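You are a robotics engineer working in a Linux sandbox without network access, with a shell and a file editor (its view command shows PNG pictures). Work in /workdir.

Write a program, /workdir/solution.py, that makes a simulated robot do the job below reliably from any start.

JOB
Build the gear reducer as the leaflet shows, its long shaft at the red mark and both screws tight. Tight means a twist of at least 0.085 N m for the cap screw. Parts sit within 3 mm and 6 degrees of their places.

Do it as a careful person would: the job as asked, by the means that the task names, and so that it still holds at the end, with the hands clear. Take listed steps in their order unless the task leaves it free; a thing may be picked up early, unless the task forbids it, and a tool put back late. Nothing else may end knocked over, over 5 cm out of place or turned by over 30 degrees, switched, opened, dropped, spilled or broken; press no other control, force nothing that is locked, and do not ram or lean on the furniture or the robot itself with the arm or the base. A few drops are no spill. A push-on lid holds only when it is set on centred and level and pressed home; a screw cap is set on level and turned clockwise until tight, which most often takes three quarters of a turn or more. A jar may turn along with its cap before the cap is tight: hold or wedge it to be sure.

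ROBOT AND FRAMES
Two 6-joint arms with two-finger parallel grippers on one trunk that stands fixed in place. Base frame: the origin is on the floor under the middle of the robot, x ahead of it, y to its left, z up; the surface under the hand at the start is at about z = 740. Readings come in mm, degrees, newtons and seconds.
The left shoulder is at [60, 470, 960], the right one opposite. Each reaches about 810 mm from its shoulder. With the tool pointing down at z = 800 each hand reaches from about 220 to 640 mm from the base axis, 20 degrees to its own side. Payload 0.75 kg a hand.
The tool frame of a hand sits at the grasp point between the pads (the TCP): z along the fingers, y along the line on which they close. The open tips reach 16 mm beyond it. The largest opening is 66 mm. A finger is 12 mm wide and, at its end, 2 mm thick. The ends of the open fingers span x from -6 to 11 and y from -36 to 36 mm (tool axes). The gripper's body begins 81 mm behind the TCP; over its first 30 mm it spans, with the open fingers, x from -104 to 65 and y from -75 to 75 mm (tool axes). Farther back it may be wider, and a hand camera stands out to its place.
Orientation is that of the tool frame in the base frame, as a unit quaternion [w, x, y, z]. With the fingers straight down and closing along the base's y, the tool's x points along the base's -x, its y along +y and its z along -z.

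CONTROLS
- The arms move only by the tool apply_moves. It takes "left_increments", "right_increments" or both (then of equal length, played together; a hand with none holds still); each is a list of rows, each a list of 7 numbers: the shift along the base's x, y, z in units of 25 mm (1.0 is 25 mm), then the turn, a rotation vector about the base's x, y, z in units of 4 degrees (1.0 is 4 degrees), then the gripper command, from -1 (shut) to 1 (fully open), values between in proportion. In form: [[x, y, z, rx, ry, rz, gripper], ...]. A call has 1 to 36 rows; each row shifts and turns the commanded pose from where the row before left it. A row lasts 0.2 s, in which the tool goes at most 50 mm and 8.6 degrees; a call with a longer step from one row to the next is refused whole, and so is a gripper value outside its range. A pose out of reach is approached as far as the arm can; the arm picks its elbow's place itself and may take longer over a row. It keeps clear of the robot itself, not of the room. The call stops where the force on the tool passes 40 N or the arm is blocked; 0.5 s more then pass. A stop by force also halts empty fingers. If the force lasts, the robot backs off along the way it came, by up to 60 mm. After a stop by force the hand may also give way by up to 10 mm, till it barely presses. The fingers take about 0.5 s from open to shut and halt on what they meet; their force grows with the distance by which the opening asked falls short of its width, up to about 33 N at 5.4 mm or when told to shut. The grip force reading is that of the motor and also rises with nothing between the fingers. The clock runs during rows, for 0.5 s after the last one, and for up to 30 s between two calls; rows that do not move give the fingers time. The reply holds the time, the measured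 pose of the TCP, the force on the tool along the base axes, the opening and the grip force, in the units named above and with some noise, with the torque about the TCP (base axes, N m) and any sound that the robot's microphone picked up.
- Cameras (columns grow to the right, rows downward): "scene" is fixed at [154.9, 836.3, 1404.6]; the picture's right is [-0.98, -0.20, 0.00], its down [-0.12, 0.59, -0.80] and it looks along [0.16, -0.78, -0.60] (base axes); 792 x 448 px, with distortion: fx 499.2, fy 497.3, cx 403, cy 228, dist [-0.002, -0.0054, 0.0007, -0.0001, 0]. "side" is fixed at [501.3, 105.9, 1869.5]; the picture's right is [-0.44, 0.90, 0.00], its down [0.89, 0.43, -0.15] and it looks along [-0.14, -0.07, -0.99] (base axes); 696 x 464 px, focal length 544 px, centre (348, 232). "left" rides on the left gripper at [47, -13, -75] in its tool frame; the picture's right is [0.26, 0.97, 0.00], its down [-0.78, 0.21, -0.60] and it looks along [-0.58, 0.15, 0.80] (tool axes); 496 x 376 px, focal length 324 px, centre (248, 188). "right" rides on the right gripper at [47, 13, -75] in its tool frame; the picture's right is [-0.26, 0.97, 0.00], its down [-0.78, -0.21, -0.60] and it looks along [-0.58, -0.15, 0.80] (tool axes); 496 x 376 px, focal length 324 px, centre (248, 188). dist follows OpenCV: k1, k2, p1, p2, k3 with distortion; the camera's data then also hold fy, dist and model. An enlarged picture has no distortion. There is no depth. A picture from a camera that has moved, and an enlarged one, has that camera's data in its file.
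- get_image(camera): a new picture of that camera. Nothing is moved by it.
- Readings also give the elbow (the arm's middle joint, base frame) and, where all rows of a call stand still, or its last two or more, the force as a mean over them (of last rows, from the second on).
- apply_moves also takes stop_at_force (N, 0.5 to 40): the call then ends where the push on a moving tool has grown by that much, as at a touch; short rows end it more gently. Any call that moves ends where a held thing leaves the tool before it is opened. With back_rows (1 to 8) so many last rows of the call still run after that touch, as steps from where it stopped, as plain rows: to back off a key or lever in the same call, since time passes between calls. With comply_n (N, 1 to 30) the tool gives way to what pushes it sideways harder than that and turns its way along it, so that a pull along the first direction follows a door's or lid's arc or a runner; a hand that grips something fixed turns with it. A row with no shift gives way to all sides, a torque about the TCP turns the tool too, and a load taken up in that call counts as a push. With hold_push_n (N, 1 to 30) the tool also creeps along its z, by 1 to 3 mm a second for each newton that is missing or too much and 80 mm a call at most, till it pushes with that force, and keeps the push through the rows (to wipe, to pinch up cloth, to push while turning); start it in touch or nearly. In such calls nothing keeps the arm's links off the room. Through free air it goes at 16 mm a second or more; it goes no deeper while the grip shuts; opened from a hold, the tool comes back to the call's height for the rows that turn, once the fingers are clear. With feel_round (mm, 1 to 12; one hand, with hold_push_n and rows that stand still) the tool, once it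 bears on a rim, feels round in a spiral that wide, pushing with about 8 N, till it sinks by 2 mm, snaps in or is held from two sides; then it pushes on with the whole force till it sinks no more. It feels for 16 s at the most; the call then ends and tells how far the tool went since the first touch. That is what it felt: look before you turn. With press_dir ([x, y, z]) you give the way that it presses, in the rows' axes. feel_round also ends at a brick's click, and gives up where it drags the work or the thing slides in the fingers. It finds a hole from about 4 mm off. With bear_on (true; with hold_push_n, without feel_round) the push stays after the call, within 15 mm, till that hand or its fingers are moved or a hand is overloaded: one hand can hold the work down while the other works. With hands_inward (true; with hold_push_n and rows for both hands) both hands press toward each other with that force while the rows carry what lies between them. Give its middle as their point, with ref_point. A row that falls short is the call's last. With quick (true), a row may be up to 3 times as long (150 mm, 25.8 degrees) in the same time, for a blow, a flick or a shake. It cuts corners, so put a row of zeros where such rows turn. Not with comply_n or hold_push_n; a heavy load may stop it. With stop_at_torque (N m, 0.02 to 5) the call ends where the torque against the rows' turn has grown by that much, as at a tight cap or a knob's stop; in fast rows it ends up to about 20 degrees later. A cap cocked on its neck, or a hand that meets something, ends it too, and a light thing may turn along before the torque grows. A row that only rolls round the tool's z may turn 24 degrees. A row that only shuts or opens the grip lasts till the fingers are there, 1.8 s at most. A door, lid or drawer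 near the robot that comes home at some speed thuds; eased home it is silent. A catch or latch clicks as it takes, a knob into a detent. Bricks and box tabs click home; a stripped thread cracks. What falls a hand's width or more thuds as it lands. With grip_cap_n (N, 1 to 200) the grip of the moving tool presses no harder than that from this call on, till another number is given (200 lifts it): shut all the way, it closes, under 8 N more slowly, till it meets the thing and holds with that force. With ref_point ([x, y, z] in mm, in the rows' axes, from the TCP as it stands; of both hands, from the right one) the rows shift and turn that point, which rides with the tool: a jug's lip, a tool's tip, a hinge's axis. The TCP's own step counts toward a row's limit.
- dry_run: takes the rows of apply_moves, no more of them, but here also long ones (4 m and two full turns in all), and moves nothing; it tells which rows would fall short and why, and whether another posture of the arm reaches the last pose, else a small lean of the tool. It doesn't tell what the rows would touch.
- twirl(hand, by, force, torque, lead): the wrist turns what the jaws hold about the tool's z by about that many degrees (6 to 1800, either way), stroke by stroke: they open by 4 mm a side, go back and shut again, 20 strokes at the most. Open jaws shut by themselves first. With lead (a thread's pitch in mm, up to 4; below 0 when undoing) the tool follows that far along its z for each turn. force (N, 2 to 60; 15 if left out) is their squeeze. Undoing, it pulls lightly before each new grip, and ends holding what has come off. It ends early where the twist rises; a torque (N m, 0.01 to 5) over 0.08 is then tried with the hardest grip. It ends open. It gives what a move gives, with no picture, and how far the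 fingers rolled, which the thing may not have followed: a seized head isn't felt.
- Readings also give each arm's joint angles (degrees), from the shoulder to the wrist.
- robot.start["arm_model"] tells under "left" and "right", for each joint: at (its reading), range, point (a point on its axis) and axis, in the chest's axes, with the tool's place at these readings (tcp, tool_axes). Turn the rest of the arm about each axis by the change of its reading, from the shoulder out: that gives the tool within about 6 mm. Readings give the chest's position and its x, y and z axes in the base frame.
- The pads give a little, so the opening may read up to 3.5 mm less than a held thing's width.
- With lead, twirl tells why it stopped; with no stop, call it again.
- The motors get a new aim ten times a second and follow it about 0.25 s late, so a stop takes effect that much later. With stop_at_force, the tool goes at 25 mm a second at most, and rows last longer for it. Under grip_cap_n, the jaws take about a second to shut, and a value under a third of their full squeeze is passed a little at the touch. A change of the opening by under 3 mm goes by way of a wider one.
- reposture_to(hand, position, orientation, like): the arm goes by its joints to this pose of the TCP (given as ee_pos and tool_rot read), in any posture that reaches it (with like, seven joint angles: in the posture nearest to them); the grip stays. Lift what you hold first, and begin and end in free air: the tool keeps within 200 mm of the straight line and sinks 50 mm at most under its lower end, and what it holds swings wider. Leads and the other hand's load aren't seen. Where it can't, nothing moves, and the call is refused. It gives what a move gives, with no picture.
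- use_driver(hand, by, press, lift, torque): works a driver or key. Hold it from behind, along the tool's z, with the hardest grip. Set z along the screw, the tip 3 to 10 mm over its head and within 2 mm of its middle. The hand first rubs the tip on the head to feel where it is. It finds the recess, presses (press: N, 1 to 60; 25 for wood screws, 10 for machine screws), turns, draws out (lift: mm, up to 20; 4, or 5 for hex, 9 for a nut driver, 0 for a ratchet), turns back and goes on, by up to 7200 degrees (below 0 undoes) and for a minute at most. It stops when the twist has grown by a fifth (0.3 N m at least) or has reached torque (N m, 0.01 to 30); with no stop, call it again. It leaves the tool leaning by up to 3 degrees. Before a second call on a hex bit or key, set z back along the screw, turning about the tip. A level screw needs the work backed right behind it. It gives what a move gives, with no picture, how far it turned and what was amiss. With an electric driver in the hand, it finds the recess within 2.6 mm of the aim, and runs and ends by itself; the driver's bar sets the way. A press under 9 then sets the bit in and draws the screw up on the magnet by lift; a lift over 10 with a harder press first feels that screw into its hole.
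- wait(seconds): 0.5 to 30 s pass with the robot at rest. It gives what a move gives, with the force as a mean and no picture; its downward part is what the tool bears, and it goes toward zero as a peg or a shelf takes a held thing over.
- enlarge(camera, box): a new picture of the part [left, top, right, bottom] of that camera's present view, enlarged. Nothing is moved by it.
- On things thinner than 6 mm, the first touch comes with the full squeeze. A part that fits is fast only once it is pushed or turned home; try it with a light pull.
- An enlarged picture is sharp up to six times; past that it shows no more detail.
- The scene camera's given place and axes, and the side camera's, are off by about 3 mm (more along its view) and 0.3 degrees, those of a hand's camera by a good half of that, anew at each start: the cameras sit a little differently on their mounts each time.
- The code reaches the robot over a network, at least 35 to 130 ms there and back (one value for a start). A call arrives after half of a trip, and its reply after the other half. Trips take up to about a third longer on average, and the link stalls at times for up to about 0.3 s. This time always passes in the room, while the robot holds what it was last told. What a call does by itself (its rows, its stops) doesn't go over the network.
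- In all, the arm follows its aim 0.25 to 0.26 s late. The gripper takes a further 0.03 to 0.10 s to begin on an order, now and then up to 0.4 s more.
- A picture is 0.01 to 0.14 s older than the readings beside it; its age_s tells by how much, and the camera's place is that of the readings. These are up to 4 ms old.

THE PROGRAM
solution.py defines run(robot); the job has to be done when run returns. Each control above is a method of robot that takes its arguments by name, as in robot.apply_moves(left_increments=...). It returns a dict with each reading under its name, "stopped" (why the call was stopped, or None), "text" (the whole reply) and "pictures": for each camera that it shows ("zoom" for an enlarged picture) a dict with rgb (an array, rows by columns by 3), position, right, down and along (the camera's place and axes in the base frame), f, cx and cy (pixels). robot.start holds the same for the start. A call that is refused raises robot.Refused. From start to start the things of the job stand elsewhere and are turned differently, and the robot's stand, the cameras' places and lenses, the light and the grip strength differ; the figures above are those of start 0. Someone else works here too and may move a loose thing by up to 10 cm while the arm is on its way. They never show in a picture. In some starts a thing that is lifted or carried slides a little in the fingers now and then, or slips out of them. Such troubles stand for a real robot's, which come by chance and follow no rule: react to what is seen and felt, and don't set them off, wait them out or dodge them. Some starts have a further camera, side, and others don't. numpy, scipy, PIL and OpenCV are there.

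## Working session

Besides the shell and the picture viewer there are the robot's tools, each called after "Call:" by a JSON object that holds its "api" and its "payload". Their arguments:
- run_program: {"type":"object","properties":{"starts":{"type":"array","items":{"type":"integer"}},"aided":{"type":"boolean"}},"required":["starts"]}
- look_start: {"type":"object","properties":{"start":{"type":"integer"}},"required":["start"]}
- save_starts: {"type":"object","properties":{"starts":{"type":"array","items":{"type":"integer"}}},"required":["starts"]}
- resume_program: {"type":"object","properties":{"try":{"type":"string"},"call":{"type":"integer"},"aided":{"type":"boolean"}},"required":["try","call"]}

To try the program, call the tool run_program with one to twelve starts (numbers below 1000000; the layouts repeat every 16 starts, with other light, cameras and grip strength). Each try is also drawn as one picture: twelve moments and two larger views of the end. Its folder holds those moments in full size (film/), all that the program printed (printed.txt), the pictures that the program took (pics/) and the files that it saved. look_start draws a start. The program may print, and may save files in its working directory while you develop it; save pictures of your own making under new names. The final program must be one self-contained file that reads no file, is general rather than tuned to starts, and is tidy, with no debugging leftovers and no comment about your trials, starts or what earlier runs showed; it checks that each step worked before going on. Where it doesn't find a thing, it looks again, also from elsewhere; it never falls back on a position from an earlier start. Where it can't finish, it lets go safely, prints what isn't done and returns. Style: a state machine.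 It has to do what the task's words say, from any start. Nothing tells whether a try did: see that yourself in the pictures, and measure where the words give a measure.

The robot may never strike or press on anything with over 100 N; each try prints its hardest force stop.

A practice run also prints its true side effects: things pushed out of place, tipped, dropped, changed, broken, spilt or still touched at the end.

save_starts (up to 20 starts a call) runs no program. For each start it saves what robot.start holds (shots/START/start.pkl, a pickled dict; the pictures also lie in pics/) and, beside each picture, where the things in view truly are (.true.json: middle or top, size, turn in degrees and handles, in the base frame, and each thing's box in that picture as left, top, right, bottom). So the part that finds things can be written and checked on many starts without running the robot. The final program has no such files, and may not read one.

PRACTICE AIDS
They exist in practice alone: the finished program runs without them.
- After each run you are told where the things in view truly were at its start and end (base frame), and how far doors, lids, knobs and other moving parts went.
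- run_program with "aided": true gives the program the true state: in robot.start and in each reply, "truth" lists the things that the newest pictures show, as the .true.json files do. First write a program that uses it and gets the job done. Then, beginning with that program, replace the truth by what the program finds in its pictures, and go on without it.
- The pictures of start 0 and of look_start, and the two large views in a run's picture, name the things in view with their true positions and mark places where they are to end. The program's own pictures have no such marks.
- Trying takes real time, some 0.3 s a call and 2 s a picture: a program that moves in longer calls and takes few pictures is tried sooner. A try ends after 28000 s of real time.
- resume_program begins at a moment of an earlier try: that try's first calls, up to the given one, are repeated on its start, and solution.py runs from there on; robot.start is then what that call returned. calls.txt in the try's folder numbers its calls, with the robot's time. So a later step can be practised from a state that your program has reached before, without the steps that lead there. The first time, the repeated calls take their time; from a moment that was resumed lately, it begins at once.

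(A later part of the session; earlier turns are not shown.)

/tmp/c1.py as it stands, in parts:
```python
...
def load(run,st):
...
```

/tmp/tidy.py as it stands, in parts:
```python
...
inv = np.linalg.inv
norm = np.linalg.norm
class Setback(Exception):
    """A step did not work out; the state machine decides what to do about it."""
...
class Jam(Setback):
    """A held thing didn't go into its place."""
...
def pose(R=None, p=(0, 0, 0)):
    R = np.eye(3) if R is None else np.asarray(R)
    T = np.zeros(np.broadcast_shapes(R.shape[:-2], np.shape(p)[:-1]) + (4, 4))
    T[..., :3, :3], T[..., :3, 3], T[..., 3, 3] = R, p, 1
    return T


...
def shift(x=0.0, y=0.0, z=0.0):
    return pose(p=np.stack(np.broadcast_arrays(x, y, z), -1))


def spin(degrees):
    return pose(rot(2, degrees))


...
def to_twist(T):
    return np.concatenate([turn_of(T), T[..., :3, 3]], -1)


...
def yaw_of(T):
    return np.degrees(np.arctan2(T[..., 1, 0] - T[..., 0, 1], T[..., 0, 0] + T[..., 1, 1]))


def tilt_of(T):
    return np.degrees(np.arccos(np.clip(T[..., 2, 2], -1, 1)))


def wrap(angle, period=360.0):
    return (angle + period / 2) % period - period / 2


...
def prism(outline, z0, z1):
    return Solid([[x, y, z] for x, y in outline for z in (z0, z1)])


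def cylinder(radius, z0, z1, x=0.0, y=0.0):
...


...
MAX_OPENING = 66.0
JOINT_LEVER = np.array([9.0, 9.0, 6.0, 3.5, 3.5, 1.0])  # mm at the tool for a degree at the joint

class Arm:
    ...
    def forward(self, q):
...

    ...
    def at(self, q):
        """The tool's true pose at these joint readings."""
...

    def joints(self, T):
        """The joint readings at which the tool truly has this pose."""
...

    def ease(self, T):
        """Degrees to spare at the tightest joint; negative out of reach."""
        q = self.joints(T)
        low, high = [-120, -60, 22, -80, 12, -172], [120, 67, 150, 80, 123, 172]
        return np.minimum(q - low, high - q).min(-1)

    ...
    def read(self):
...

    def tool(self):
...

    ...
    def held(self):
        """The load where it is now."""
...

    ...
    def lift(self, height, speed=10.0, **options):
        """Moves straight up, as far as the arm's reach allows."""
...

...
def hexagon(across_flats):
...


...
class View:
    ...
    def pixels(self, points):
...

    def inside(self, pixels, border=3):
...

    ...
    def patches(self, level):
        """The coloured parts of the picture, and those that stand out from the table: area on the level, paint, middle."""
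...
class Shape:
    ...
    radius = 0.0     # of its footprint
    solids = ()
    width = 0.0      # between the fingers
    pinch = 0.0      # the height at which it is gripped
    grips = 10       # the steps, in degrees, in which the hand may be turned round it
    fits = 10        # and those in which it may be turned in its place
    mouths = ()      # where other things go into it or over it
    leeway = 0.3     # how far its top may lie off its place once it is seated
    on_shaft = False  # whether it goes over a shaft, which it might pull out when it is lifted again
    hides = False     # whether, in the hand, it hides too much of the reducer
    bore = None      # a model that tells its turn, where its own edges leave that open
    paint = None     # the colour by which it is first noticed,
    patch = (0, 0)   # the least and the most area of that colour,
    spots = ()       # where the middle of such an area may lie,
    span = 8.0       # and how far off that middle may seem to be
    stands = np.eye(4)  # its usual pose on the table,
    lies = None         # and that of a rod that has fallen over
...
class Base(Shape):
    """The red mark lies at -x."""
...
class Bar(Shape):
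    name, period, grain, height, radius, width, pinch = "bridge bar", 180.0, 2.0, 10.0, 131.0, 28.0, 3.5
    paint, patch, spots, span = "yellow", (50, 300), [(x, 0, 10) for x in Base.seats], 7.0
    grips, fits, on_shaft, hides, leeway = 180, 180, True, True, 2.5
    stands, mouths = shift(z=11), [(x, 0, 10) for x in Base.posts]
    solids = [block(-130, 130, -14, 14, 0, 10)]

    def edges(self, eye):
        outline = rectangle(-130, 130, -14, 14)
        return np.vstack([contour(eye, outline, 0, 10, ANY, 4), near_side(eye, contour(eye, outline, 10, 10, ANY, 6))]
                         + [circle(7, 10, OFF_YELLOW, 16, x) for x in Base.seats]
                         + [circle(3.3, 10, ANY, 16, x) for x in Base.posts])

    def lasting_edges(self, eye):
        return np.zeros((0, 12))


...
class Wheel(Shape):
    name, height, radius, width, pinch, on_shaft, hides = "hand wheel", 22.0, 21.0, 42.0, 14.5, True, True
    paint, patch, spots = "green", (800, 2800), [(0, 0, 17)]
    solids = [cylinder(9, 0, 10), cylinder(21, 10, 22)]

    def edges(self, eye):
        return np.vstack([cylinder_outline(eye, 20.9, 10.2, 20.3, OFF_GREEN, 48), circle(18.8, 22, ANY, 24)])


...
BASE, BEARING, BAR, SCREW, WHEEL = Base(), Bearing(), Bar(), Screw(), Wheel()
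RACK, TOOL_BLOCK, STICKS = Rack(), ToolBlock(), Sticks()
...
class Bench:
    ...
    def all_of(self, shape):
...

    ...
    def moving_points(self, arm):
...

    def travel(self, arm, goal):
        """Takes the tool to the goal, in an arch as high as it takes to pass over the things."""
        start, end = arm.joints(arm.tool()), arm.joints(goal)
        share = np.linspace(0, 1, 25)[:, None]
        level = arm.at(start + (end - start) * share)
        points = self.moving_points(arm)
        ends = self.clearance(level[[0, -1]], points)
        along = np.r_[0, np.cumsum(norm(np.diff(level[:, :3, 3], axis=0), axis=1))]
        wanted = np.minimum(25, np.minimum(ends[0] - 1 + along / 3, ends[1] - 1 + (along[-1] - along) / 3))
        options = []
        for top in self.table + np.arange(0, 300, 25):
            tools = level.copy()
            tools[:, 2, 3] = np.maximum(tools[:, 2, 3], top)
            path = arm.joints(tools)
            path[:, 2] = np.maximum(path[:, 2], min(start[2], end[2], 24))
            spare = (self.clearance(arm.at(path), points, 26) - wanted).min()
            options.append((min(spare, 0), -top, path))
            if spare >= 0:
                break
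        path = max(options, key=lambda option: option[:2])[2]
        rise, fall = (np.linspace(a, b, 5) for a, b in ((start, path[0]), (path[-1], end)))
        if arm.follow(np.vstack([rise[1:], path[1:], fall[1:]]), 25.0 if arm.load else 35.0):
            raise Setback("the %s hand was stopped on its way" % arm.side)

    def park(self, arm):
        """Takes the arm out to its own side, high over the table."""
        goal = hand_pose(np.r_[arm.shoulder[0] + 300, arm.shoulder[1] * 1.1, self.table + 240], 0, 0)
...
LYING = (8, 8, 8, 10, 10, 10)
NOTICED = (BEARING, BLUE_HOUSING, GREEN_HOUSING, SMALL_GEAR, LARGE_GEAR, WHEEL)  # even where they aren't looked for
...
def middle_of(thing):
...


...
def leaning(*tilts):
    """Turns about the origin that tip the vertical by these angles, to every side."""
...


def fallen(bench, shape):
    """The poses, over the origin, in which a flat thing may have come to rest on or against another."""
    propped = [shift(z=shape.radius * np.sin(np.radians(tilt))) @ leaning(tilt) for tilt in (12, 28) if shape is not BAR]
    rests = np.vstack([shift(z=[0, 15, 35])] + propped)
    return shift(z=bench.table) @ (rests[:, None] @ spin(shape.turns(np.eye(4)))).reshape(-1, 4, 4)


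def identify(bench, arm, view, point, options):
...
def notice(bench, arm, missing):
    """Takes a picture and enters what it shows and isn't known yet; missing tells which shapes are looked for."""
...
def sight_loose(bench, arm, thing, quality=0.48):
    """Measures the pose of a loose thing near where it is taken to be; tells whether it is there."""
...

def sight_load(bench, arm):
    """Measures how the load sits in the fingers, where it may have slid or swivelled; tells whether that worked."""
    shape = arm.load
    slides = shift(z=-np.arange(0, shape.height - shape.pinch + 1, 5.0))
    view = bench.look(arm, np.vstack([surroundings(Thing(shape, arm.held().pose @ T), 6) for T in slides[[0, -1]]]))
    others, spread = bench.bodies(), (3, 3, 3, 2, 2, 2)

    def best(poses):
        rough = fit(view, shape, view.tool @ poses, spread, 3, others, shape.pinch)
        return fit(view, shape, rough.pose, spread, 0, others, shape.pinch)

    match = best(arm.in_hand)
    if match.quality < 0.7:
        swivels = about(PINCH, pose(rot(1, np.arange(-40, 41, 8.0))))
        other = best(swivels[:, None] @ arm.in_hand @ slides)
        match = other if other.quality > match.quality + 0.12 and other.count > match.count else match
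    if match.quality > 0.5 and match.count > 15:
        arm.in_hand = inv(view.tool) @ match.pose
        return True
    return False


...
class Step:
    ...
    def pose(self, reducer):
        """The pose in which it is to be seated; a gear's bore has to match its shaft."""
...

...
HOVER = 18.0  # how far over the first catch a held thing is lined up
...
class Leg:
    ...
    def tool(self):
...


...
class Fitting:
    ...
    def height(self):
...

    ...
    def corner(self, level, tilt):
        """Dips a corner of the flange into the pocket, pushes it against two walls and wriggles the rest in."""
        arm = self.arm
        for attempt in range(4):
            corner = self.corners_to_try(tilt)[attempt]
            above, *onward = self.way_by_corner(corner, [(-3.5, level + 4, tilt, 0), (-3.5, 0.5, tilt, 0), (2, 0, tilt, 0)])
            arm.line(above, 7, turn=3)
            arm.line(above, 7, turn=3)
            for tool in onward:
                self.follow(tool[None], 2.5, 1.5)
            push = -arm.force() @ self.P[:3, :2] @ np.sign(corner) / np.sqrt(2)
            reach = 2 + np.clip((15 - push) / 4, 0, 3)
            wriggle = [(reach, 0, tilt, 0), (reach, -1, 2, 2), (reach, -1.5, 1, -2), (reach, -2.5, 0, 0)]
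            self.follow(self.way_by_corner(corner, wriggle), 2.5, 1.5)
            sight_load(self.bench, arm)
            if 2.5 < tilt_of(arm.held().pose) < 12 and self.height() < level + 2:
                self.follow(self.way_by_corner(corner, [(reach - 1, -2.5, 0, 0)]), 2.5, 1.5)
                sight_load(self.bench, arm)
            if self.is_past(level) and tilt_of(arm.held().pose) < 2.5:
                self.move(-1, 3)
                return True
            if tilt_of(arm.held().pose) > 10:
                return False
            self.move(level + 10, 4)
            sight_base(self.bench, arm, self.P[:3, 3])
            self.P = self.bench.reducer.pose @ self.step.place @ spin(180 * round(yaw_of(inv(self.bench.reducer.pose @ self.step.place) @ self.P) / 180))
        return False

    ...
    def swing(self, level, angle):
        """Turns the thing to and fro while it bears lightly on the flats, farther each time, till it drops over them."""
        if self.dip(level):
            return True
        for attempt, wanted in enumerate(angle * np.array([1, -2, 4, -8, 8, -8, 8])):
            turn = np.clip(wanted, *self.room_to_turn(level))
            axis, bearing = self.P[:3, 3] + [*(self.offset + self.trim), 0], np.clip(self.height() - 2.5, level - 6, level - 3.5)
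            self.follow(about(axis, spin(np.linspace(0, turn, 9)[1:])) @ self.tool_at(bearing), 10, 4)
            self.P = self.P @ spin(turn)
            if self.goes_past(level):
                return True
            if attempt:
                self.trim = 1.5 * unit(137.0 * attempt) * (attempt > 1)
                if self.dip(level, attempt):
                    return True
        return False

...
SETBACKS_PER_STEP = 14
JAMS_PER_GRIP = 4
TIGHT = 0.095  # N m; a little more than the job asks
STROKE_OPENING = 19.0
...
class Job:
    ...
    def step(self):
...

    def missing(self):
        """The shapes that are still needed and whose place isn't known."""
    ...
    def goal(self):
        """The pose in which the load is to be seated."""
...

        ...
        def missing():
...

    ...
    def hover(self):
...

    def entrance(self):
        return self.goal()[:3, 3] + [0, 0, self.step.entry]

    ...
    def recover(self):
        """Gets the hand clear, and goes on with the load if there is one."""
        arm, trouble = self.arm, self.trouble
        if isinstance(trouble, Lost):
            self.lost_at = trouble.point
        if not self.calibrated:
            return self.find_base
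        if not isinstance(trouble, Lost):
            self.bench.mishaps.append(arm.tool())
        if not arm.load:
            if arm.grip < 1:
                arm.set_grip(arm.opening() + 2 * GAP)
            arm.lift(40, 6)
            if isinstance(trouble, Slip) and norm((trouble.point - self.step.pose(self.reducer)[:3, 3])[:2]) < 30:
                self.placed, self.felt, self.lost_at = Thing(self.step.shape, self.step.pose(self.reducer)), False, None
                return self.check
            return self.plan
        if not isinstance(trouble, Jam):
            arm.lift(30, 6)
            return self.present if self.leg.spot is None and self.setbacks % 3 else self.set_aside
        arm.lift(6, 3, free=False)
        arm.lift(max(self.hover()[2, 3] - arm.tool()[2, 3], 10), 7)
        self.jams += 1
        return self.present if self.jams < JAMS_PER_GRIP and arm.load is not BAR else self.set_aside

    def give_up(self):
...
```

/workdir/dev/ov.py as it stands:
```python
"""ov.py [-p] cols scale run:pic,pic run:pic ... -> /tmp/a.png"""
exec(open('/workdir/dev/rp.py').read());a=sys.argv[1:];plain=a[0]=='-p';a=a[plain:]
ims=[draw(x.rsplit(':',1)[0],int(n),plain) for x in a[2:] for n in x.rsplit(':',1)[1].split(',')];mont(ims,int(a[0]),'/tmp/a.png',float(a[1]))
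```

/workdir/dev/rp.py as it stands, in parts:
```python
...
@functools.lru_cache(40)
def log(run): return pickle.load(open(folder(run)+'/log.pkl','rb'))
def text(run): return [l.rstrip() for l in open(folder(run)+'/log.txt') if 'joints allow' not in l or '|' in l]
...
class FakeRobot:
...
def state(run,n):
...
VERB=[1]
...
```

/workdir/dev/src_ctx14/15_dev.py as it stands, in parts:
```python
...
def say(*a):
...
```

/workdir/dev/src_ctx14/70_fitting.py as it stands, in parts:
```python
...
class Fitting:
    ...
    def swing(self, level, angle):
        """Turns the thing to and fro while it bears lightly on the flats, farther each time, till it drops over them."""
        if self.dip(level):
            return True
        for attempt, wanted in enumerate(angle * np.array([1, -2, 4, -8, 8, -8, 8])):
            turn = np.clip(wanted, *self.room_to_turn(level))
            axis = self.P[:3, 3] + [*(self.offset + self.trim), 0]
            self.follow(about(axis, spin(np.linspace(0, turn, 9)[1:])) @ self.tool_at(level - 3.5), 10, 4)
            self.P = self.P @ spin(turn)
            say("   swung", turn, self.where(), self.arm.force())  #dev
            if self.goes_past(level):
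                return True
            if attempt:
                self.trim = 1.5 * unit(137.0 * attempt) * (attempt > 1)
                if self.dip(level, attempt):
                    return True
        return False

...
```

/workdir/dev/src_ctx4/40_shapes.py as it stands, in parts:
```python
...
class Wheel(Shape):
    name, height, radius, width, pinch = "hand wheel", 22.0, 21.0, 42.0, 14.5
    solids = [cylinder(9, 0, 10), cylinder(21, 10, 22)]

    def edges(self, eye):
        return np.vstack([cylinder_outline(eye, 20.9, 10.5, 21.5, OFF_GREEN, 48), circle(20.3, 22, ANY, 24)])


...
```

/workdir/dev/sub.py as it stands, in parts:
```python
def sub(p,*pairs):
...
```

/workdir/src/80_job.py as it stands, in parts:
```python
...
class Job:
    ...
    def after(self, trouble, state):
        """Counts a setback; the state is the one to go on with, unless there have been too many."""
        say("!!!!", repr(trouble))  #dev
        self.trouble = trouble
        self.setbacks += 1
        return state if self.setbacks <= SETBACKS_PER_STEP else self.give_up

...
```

```bash
cd /workdir; cp -r src dev/src_ctx15; cat > /tmp/e.py <<'E'
exec(open('dev/sub.py').read())
sub('src/20_arm.py',
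('''JOINT_LEVER = np''','''JOINTS_FROM, JOINTS_TO = np.array([(-120, -60, 22, -80, 12, -172), (120, 67, 150, 80, 123, 172)])  # the ranges in use
JOINT_LEVER = np'''),
('''        low, high = [-120, -60, 22, -80, 12, -172], [120, 67, 150, 80, 123, 172]
        return np.minimum(q - low, high - q).min(-1)''','''        return np.minimum(q - JOINTS_FROM, JOINTS_TO - q).min(-1)'''))
sub('src/50_bench.py',
('''        share = np.linspace(0, 1, 25)[:, None]
        level = arm.at(start + (end - start) * share)
        points = self.moving_points(arm)
''','''        direct = np.linspace(start, end, 25)
        low, high = np.minimum(JOINTS_FROM + [0, 0, 2, 0, 0, 0], direct.min(0)), np.maximum(JOINTS_TO, direct.max(0))
        level, points = arm.at(direct), self.moving_points(arm)
'''),
('''            path = arm.joints(tools)
            path[:, 2] = np.maximum(path[:, 2], min(start[2], end[2], 24))
''','''            path = np.clip(direct + wrap(arm.joints(tools) - direct), low, high)
'''),
('''            raise Setback("the %s hand was stopped on its way" % arm.side)
''','''            raise Setback("the %s hand was stopped on its way" % arm.side)
        if norm(to_twist(inv(goal) @ arm.tool()) / [20, 20, 20, 40, 40, 40]) > 1:
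            raise Setback("the %s hand didn't get where it was sent" % arm.side)
'''))
sub('src/40_shapes.py',
('''    on_shaft = False  #''','''    tries = 4        # to seat it with one grip
    on_shaft = False  #'''),
('''    grips, fits, on_shaft, hides, leeway = 180, 180, True, True, 2.5''','''    grips, fits, tries, on_shaft, hides, leeway = 180, 180, 1, True, True, 2.5'''),
('''    name, height, radius, width, pinch, on_shaft, hides = "hand wheel", 22.0, 21.0, 42.0, 14.5, True, True
    paint, patch, spots = "green", (800, 2800), [(0, 0, 17)]''','''    name, height, radius, width, pinch = "hand wheel", 22.0, 21.0, 42.0, 14.5
    tries, on_shaft, hides = 2, True, True
    paint, patch, spots = "green", (800, 4000), [(0, 0, 17)]'''))
sub('src/55_finding.py',
('''    propped = [shift(z=shape.radius * np.sin(np.radians(tilt))) @ leaning(tilt) for tilt in (12, 28) if shape is not BAR]
    rests = np.vstack([shift(z=[0, 15, 35])] + propped)
''','''    propped = [shift(z=shape.radius * np.sin(np.radians(tilt))) @ leaning(tilt) for tilt in (12, 28) if shape is not BAR]
    rests = np.vstack([shift(z=[0, 15, 35])] + propped)
    if shape is WHEEL:  # it may also have stayed on the bar
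        rests = np.vstack([rests, shift(z=Base.height + BAR.height) @ np.vstack([[np.eye(4)], leaning(15, 30)])])
'''),
('''where it may have slid or swivelled; tells whether that worked."""''','''where it may have slid or swivelled; gives the quality of the match."""'''),
('''        arm.in_hand = inv(view.tool) @ match.pose
        return True
    return False
''','''        arm.in_hand = inv(view.tool) @ match.pose
    return match.quality
'''))
sub('src/70_fitting.py',
('''            axis, bearing = self.P[:3, 3] + [*(self.offset + self.trim), 0], np.clip(self.height() - 2.5, level - 6, level - 3.5)
''','''            axis = self.P[:3, 3] + [*(self.offset + self.trim), 0]
            bearing = np.clip(self.height() - 2.5, level - 6, level - 3.5)
'''),
('''            self.P = self.bench.reducer.pose @ self.step.place @ spin(180 * round(yaw_of(inv(self.bench.reducer.pose @ self.step.place) @ self.P) / 180))
''','''            place = self.bench.reducer.pose @ self.step.place
            self.P = place @ spin(180 * round(yaw_of(inv(place) @ self.P) / 180))
'''))
sub('src/80_job.py',
('''JAMS_PER_GRIP = 4
''',''),
('''        say("!!!!", repr(trouble))  #dev
''','''        say("!!!!", repr(trouble))  #dev
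        print("Setback with %d steps to go: %s" % (len(self.steps), trouble))
'''),
('''        sight_load(bench, arm)
        say("  inserted"''','''        if sight_load(bench, arm) < 0.35 and arm.load is WHEEL:
            raise Jam("the hand wheel can't be made out in the fingers")
        say("  inserted"'''),
('''        arm.lift(max(self.hover()[2, 3] - arm.tool()[2, 3], 10), 7)
        self.jams += 1
        return self.present if self.jams < JAMS_PER_GRIP and arm.load is not BAR else self.set_aside
''','''        arm.lift(max(self.entrance()[2] + HOVER - arm.held().pose[2, 3], 10), 7)
        self.jams += 1
        return self.present if self.jams < arm.load.tries else self.set_aside
'''),
('''        return self.goal()[:3, 3] + [0, 0, self.step.entry]''','''        return self.step.pose(self.reducer)[:3, 3] + [0, 0, self.step.entry]'''),
('''        if not isinstance(trouble, Jam):
            arm.lift(30, 6)
''','''        if not isinstance(trouble, Jam) and norm((arm.held().pose[:3, 3] - self.entrance())[:2]) > 15:
            arm.lift(30, 6)
'''),
)
E
python3 /tmp/e.py; grep -n "def recover" -A30 src/80_job.py; cat dev/mk.sh dev/t_full.py; cat dev/tidy.py | head -40
```

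```text
381:    def recover(self):
382-        """Gets the hand clear, and goes on with the load if there is one."""
383-        arm, trouble = self.arm, self.trouble
384-        if isinstance(trouble, Lost):
385-            self.lost_at = trouble.point
386-        if not self.calibrated:
387-            return self.find_base
388-        if not isinstance(trouble, Lost):
389-            self.bench.mishaps.append(arm.tool())
390-        if not arm.load:
391-            if arm.grip < 1:
392-                arm.set_grip(arm.opening() + 2 * GAP)
393-            arm.lift(40, 6)
394-            if isinstance(trouble, Slip) and norm((trouble.point - self.step.pose(self.reducer)[:3, 3])[:2]) < 30:
395-                self.placed, self.felt, self.lost_at = Thing(self.step.shape, self.step.pose(self.reducer)), False, None
396-                return self.check
397-            return self.plan
398-        if not isinstance(trouble, Jam) and norm((arm.held().pose[:3, 3] - self.entrance())[:2]) > 15:
399-            arm.lift(30, 6)
400-            return self.present if self.leg.spot is None and self.setbacks % 3 else self.set_aside
401-        arm.lift(6, 3, free=False)
402-        arm.lift(max(self.entrance()[2] + HOVER - arm.held().pose[2, 3], 10), 7)
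403-        self.jams += 1
404-        return self.present if self.jams < arm.load.tries else self.set_aside
405-
406-    def give_up(self):
407-        print("Giving up:", self.trouble)
408-        if self.steps and isinstance(self.step, Tightening):
409-            self.undone.append(self.step)
410-            self.step_done()
411-            return self.recover
#!/bin/bash
# usage: dev/mk.sh test_file [max src number]   -> solution.py = src + test
cd /workdir; python3 - "$@" <<'P'
import sys,glob
parts=[open(f).read() for f in sorted(glob.glob('src/*.py'))]
if len(sys.argv)>1: parts+=[open(f).read() for f in sys.argv[1:]]
open('solution.py','w').write(''.join(parts))
P
python3 -m py_compile solution.py

def dev_setup(job, n):
    plan, recover = job.plan, job.recover
    def wrapped():
        return job.finish if job.robot.t > 3600 else plan()
    def limited():
        return job.give_up if job.robot.t > 3600 else recover()
    for f, name in ((wrapped, "plan"), (limited, "recover")):
        f.__name__ = name; setattr(job, name, f)
"""tidy.py [out]: the sources without dev lines; reports unused and undefined names"""
import sys,glob,ast,re,builtins,collections
text=''.join(open(f).read() for f in sorted(glob.glob('/workdir/src/*.py')) if '15_dev' not in f)
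text=''.join(l for l in text.splitlines(True) if not l.rstrip().endswith('#dev'))
text=open('/workdir/dev/head.txt').read()+text
out=sys.argv[1] if len(sys.argv)>1 else '/tmp/tidy.py';open(out,'w').write(text)
tree=ast.parse(text);loads=collections.Counter();defs={}
for n in ast.walk(tree):
    if isinstance(n,ast.Name): (loads.update([n.id]) if isinstance(n.ctx,ast.Load) else defs.setdefault(n.id,n.lineno))
    elif isinstance(n,ast.Attribute): (loads.update([n.attr]) if isinstance(n.ctx,ast.Load) else defs.setdefault(n.attr,n.lineno))
    elif isinstance(n,(ast.FunctionDef,ast.ClassDef)): defs.setdefault(n.name,n.lineno)
    elif isinstance(n,ast.alias): defs.setdefault(n.asname or n.name,0)
    elif isinstance(n,ast.arg): defs.setdefault(n.arg,n.lineno)
    elif isinstance(n,ast.ExceptHandler) and n.name: defs.setdefault(n.name,n.lineno)
print('unused',[(k,v) for k,v in defs.items() if not loads[k] and not k.startswith('_')])
print('undefined',{n.id for n in ast.walk(tree) if isinstance(n,ast.Name) and n.id not in defs and not hasattr(builtins,n.id)})
for f in ast.walk(tree):
    if isinstance(f,ast.FunctionDef):
        st={n.id for n in ast.walk(f) if isinstance(n,ast.Name) and isinstance(n.ctx,ast.Store)}|{a.arg for a in f.args.args};ld={n.id for n in ast.walk(f) if isinstance(n,ast.Name) and isinstance(n.ctx,ast.Load)}
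        if st-ld-{'_','self'}: print('local unused',f.name,st-ld-{'_','self'})
L=text.split('\n');print(len(L),'lines; long',[(i+1,len(l)) for i,l in enumerate(L) if len(l)>135]);print([l for l in L if re.search(r'say\(|show\(|truth|#dev|traceback|open\(',l)])
```

```bash
cd /workdir; dev/mk.sh dev/t_full.py; cat > /tmp/q.py <<'E'
exec(open('/workdir/dev/rp.py').read())
import glob
np.set_printoptions(suppress=True,precision=1,linewidth=200)
a=Bench(FakeRobot(0)).arms[0];R=[]
for d in sorted(glob.glob('/workdir/runs/02[567]*_start*')):
    M=pickle.load(open(d+'/log.pkl','rb'))['moves']
    for k,(side,here,path,aim,there,speed,load,*_) in enumerate(M):
        if len(path)==33: R.append((round(norm(to_twist(inv(a.forward(path[-1]))@a.forward(there))/[20,20,20,40,40,40]),2),d[-3:],k))
print(len(R),sorted(R)[::-1][:8])
S=log(246)['snaps'];N=[n for n,s in S.items() if n>1134 and n<1260 and any(t=='search' for t,_ in s.get('shown',[]))]
for n in N:
    b,arm,v,s=state(246,n);b.area=np.array([[0,0],[1,0],[0,1.]])
    px=v.pixels(np.array([[468,24,856.]]))[0]
    if not v.inside(px[None],10)[0]: continue
    VERB[0]=0
    notice(b,arm,lambda:[] if b.all_of(WHEEL) else [WHEEL])
    P=[(int(a_),p) for a_,p,q in v.patches(b.table+12) if p=='green' and norm(q-px)<40]
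    print(n,px,P,[(middle_of(t),round(float(tilt_of(t.pose)))) for t in b.all_of(WHEEL)])
E
OMP_NUM_THREADS=1 python3 /tmp/q.py | cut -c1-260
```

```text
5010 [(np.float64(10.43), '241', 596), (np.float64(9.39), '241', 599), (np.float64(8.42), '241', 595), (np.float64(1.22), '241', 603), (np.float64(0.55), '241', 510), (np.float64(0.55), '227', 316), (np.float64(0.52), '244', 425), (np.float64(0.51), '241', 604
1138 [238.9 304.9] [(3351, 'green')] [(array([475.1,  26.7, 850.7]), 28)]
1140 [431. 240.] [(732, 'green')] []
1142 [296.3 336.7] [(3926, 'green')] [(array([475.3,  24.8, 851.9]), 29)]
1144 [ 95.3 246. ] [(749, 'green')] []
1150 [ 58.9 143.3] [] []
1152 [446.9 340.4] [(1045, 'green')] []
1157 [399.5 336.6] [(3107, 'green')] [(array([472.8,  27. , 851.6]), 27)]
1195 [145.5 207.4] [(218, 'green'), (4478, 'green')] []
1210 [ 54.1 140.6] [] []
1231 [397.8 332.5] [(3072, 'green'), (1, 'green')] [(array([473.4,  27.2, 851.1]), 27)]
```

```bash
cd /workdir; export OMP_NUM_THREADS=1; (FAIL=0.05 timeout 420 python3 dev/stub.py 1 dev/t_full.py > /tmp/s1.txt 2>&1 &  FAIL=0.03 timeout 420 python3 dev/stub.py 4 dev/t_full.py > /tmp/s4.txt 2>&1; wait); tail -n 4 /tmp/s1.txt /tmp/s4.txt | cut -c1-200; grep -c Traceback /tmp/x_start1/log.txt /tmp/x_start4/log.txt; grep -h '!!!!\|tight travel' /tmp/x_start[14]/log.txt | cut -c1-90 | sort | uniq -c | sort -rn | head -20; python3 dev/tidy.py /workdir/solution.py
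```

```text
==> /tmp/s1.txt <==
Setback with 5 steps to go: the screw hangs 3 mm above its place
Setback with 5 steps to go: the screw hangs -1 mm above its place
The reducer is built and both screws are tight.
sim 1713.000000000155 calls 1193 cpu 19.995667219161987

==> /tmp/s4.txt <==
Setback with 6 steps to go: the bridge bar can't be seated with this grip
Setback with 5 steps to go: the screw hangs -1 mm above its place
Not done: tightening the screw -118 mm along the base and 0 more
sim 1761.8000000001616 calls 1178 cpu 18.849288940429688
/tmp/x_start1/log.txt:0
/tmp/x_start4/log.txt:0
      4 !!!! Jam('the large gear hangs -2 mm above its place')
      3 !!!! Jam('the long shaft hangs -1 mm above its place')
      2 !!!! Jam('the small gear hangs 2 mm above its place')
      2 !!!! Jam('the screw hangs -1 mm above its place')
      2 !!!! "the bridge bar can't be seated with this grip"
      1 !!!! Slip('the small gear slipped from the fingers')
      1 !!!! Slip('the large gear slipped from the fingers')
      1 !!!! Setback('the right hand met something on its way')
      1 !!!! Setback('the left hand was stopped on its way')
      1 !!!! Setback("the blue housing doesn't come up")
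      1 !!!! Jam('the screw was stopped on its way in')
      1 !!!! Jam('the screw hangs 3 mm above its place')
      1 !!!! Jam('the green housing hangs -1 mm above its place')
      1 !!!! Jam('the bridge bar hangs -8 mm above its place')
      1 !!!! Jam('the bridge bar hangs -3 mm above its place')
      1 !!!! Jam('the blue housing hangs -1 mm above its place')
      1 !!!! Jam('the bearing hangs 4 mm above its place')
      1 !!!! "the long shaft can't be seated with this grip"
unused [('seek', 1871), ('mesh', 1954)]
undefined set()
local unused edges {'eye'}
local unused lasting_edges {'eye'}
local unused lasting_edges {'eye'}
local unused lasting_edges {'eye'}
local unused edges {'eye'}
2411 lines; long [(729, 136), (1183, 139), (1250, 141)]
[]
```

```bash
cd /workdir; sed -n '729p;1183p;1250p' solution.py; sed -n 1,30p solution.py
```

```text
        self.solids = [cylinder(4.8, 2.4, 16), cylinder(8, 16.4, collar), prism(hexagon(11.6), collar, 65), cylinder(4.8, 65, self.end)]
            if match.quality > (0.6 if shape in NOTICED + (BASE, RACK, TOOL_BLOCK) and spread is not LYING else 0.7) and match.share > 0.5:
            if shape in missing() and vacant and view.inside(view.pixels([middle_of(thing)]), 40)[0] and sight_loose(bench, arm, thing, 0.6):
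"""Builds the gear reducer of the leaflet with two arms and their hand cameras.

Job, at the end of the file, is the state machine. It finds the base, calibrates each arm on it and takes stock of the
parts. For each step of the leaflet it then fetches the part, measures it in the fingers, feels it into its place and
looks whether it sits; the screws are tightened with the fingers. Things are found and measured by fitting the edges
of their shapes to the pictures. Lengths are in mm and angles in degrees; a pose is a 4 x 4 matrix.
"""
from collections import Counter, namedtuple
from functools import cached_property, lru_cache
from itertools import chain, islice

import cv2
import numpy as np
from scipy.optimize import least_squares
from scipy.spatial import ConvexHull
from scipy.spatial.transform import Rotation

inv = np.linalg.inv
norm = np.linalg.norm


class Setback(Exception):
    """A step did not work out; the state machine decides what to do about it."""


class Lost(Setback):
    """A thing isn't where it was taken to be."""

    def __init__(self, shape, point, why):
        super().__init__("the %s %s" % (shape.name, why))
```

```bash
cd /workdir; cat > /tmp/e.py <<'E'
exec(open('dev/sub.py').read())
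sub('src/40_shapes.py',
('''        self.solids = [cylinder(4.8, 2.4, 16), cylinder(8, 16.4, collar), prism(hexagon(11.6), collar, 65), cylinder(4.8, 65, self.end)]
''','''        self.solids = [cylinder(4.8, 2.4, 16), cylinder(8, 16.4, collar), prism(hexagon(11.6), collar, 65),
                       cylinder(4.8, 65, self.end)]
'''))
sub('src/55_finding.py',
('''            if match.quality > (0.6 if shape in NOTICED + (BASE, RACK, TOOL_BLOCK) and spread is not LYING else 0.7) and match.share > 0.5:
''','''            distinct = shape in NOTICED + (BASE, RACK, TOOL_BLOCK) and spread is not LYING
            if match.quality > (0.6 if distinct else 0.7) and match.share > 0.5:
'''),
('''            if shape in missing() and vacant and view.inside(view.pixels([middle_of(thing)]), 40)[0] and sight_loose(bench, arm, thing, 0.6):
''','''            in_view = view.inside(view.pixels([middle_of(thing)]), 40)[0]
            if shape in missing() and vacant and in_view and sight_loose(bench, arm, thing, 0.6):
'''))
E
python3 /tmp/e.py; python3 dev/tidy.py /workdir/solution.py; python3 -m py_compile solution.py; cp solution.py dev/solution_028.py
```

```text
unused [('seek', 1874), ('mesh', 1957)]
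undefined set()
local unused edges {'eye'}
local unused lasting_edges {'eye'}
local unused lasting_edges {'eye'}
local unused lasting_edges {'eye'}
local unused edges {'eye'}
2414 lines; long []
[]
```

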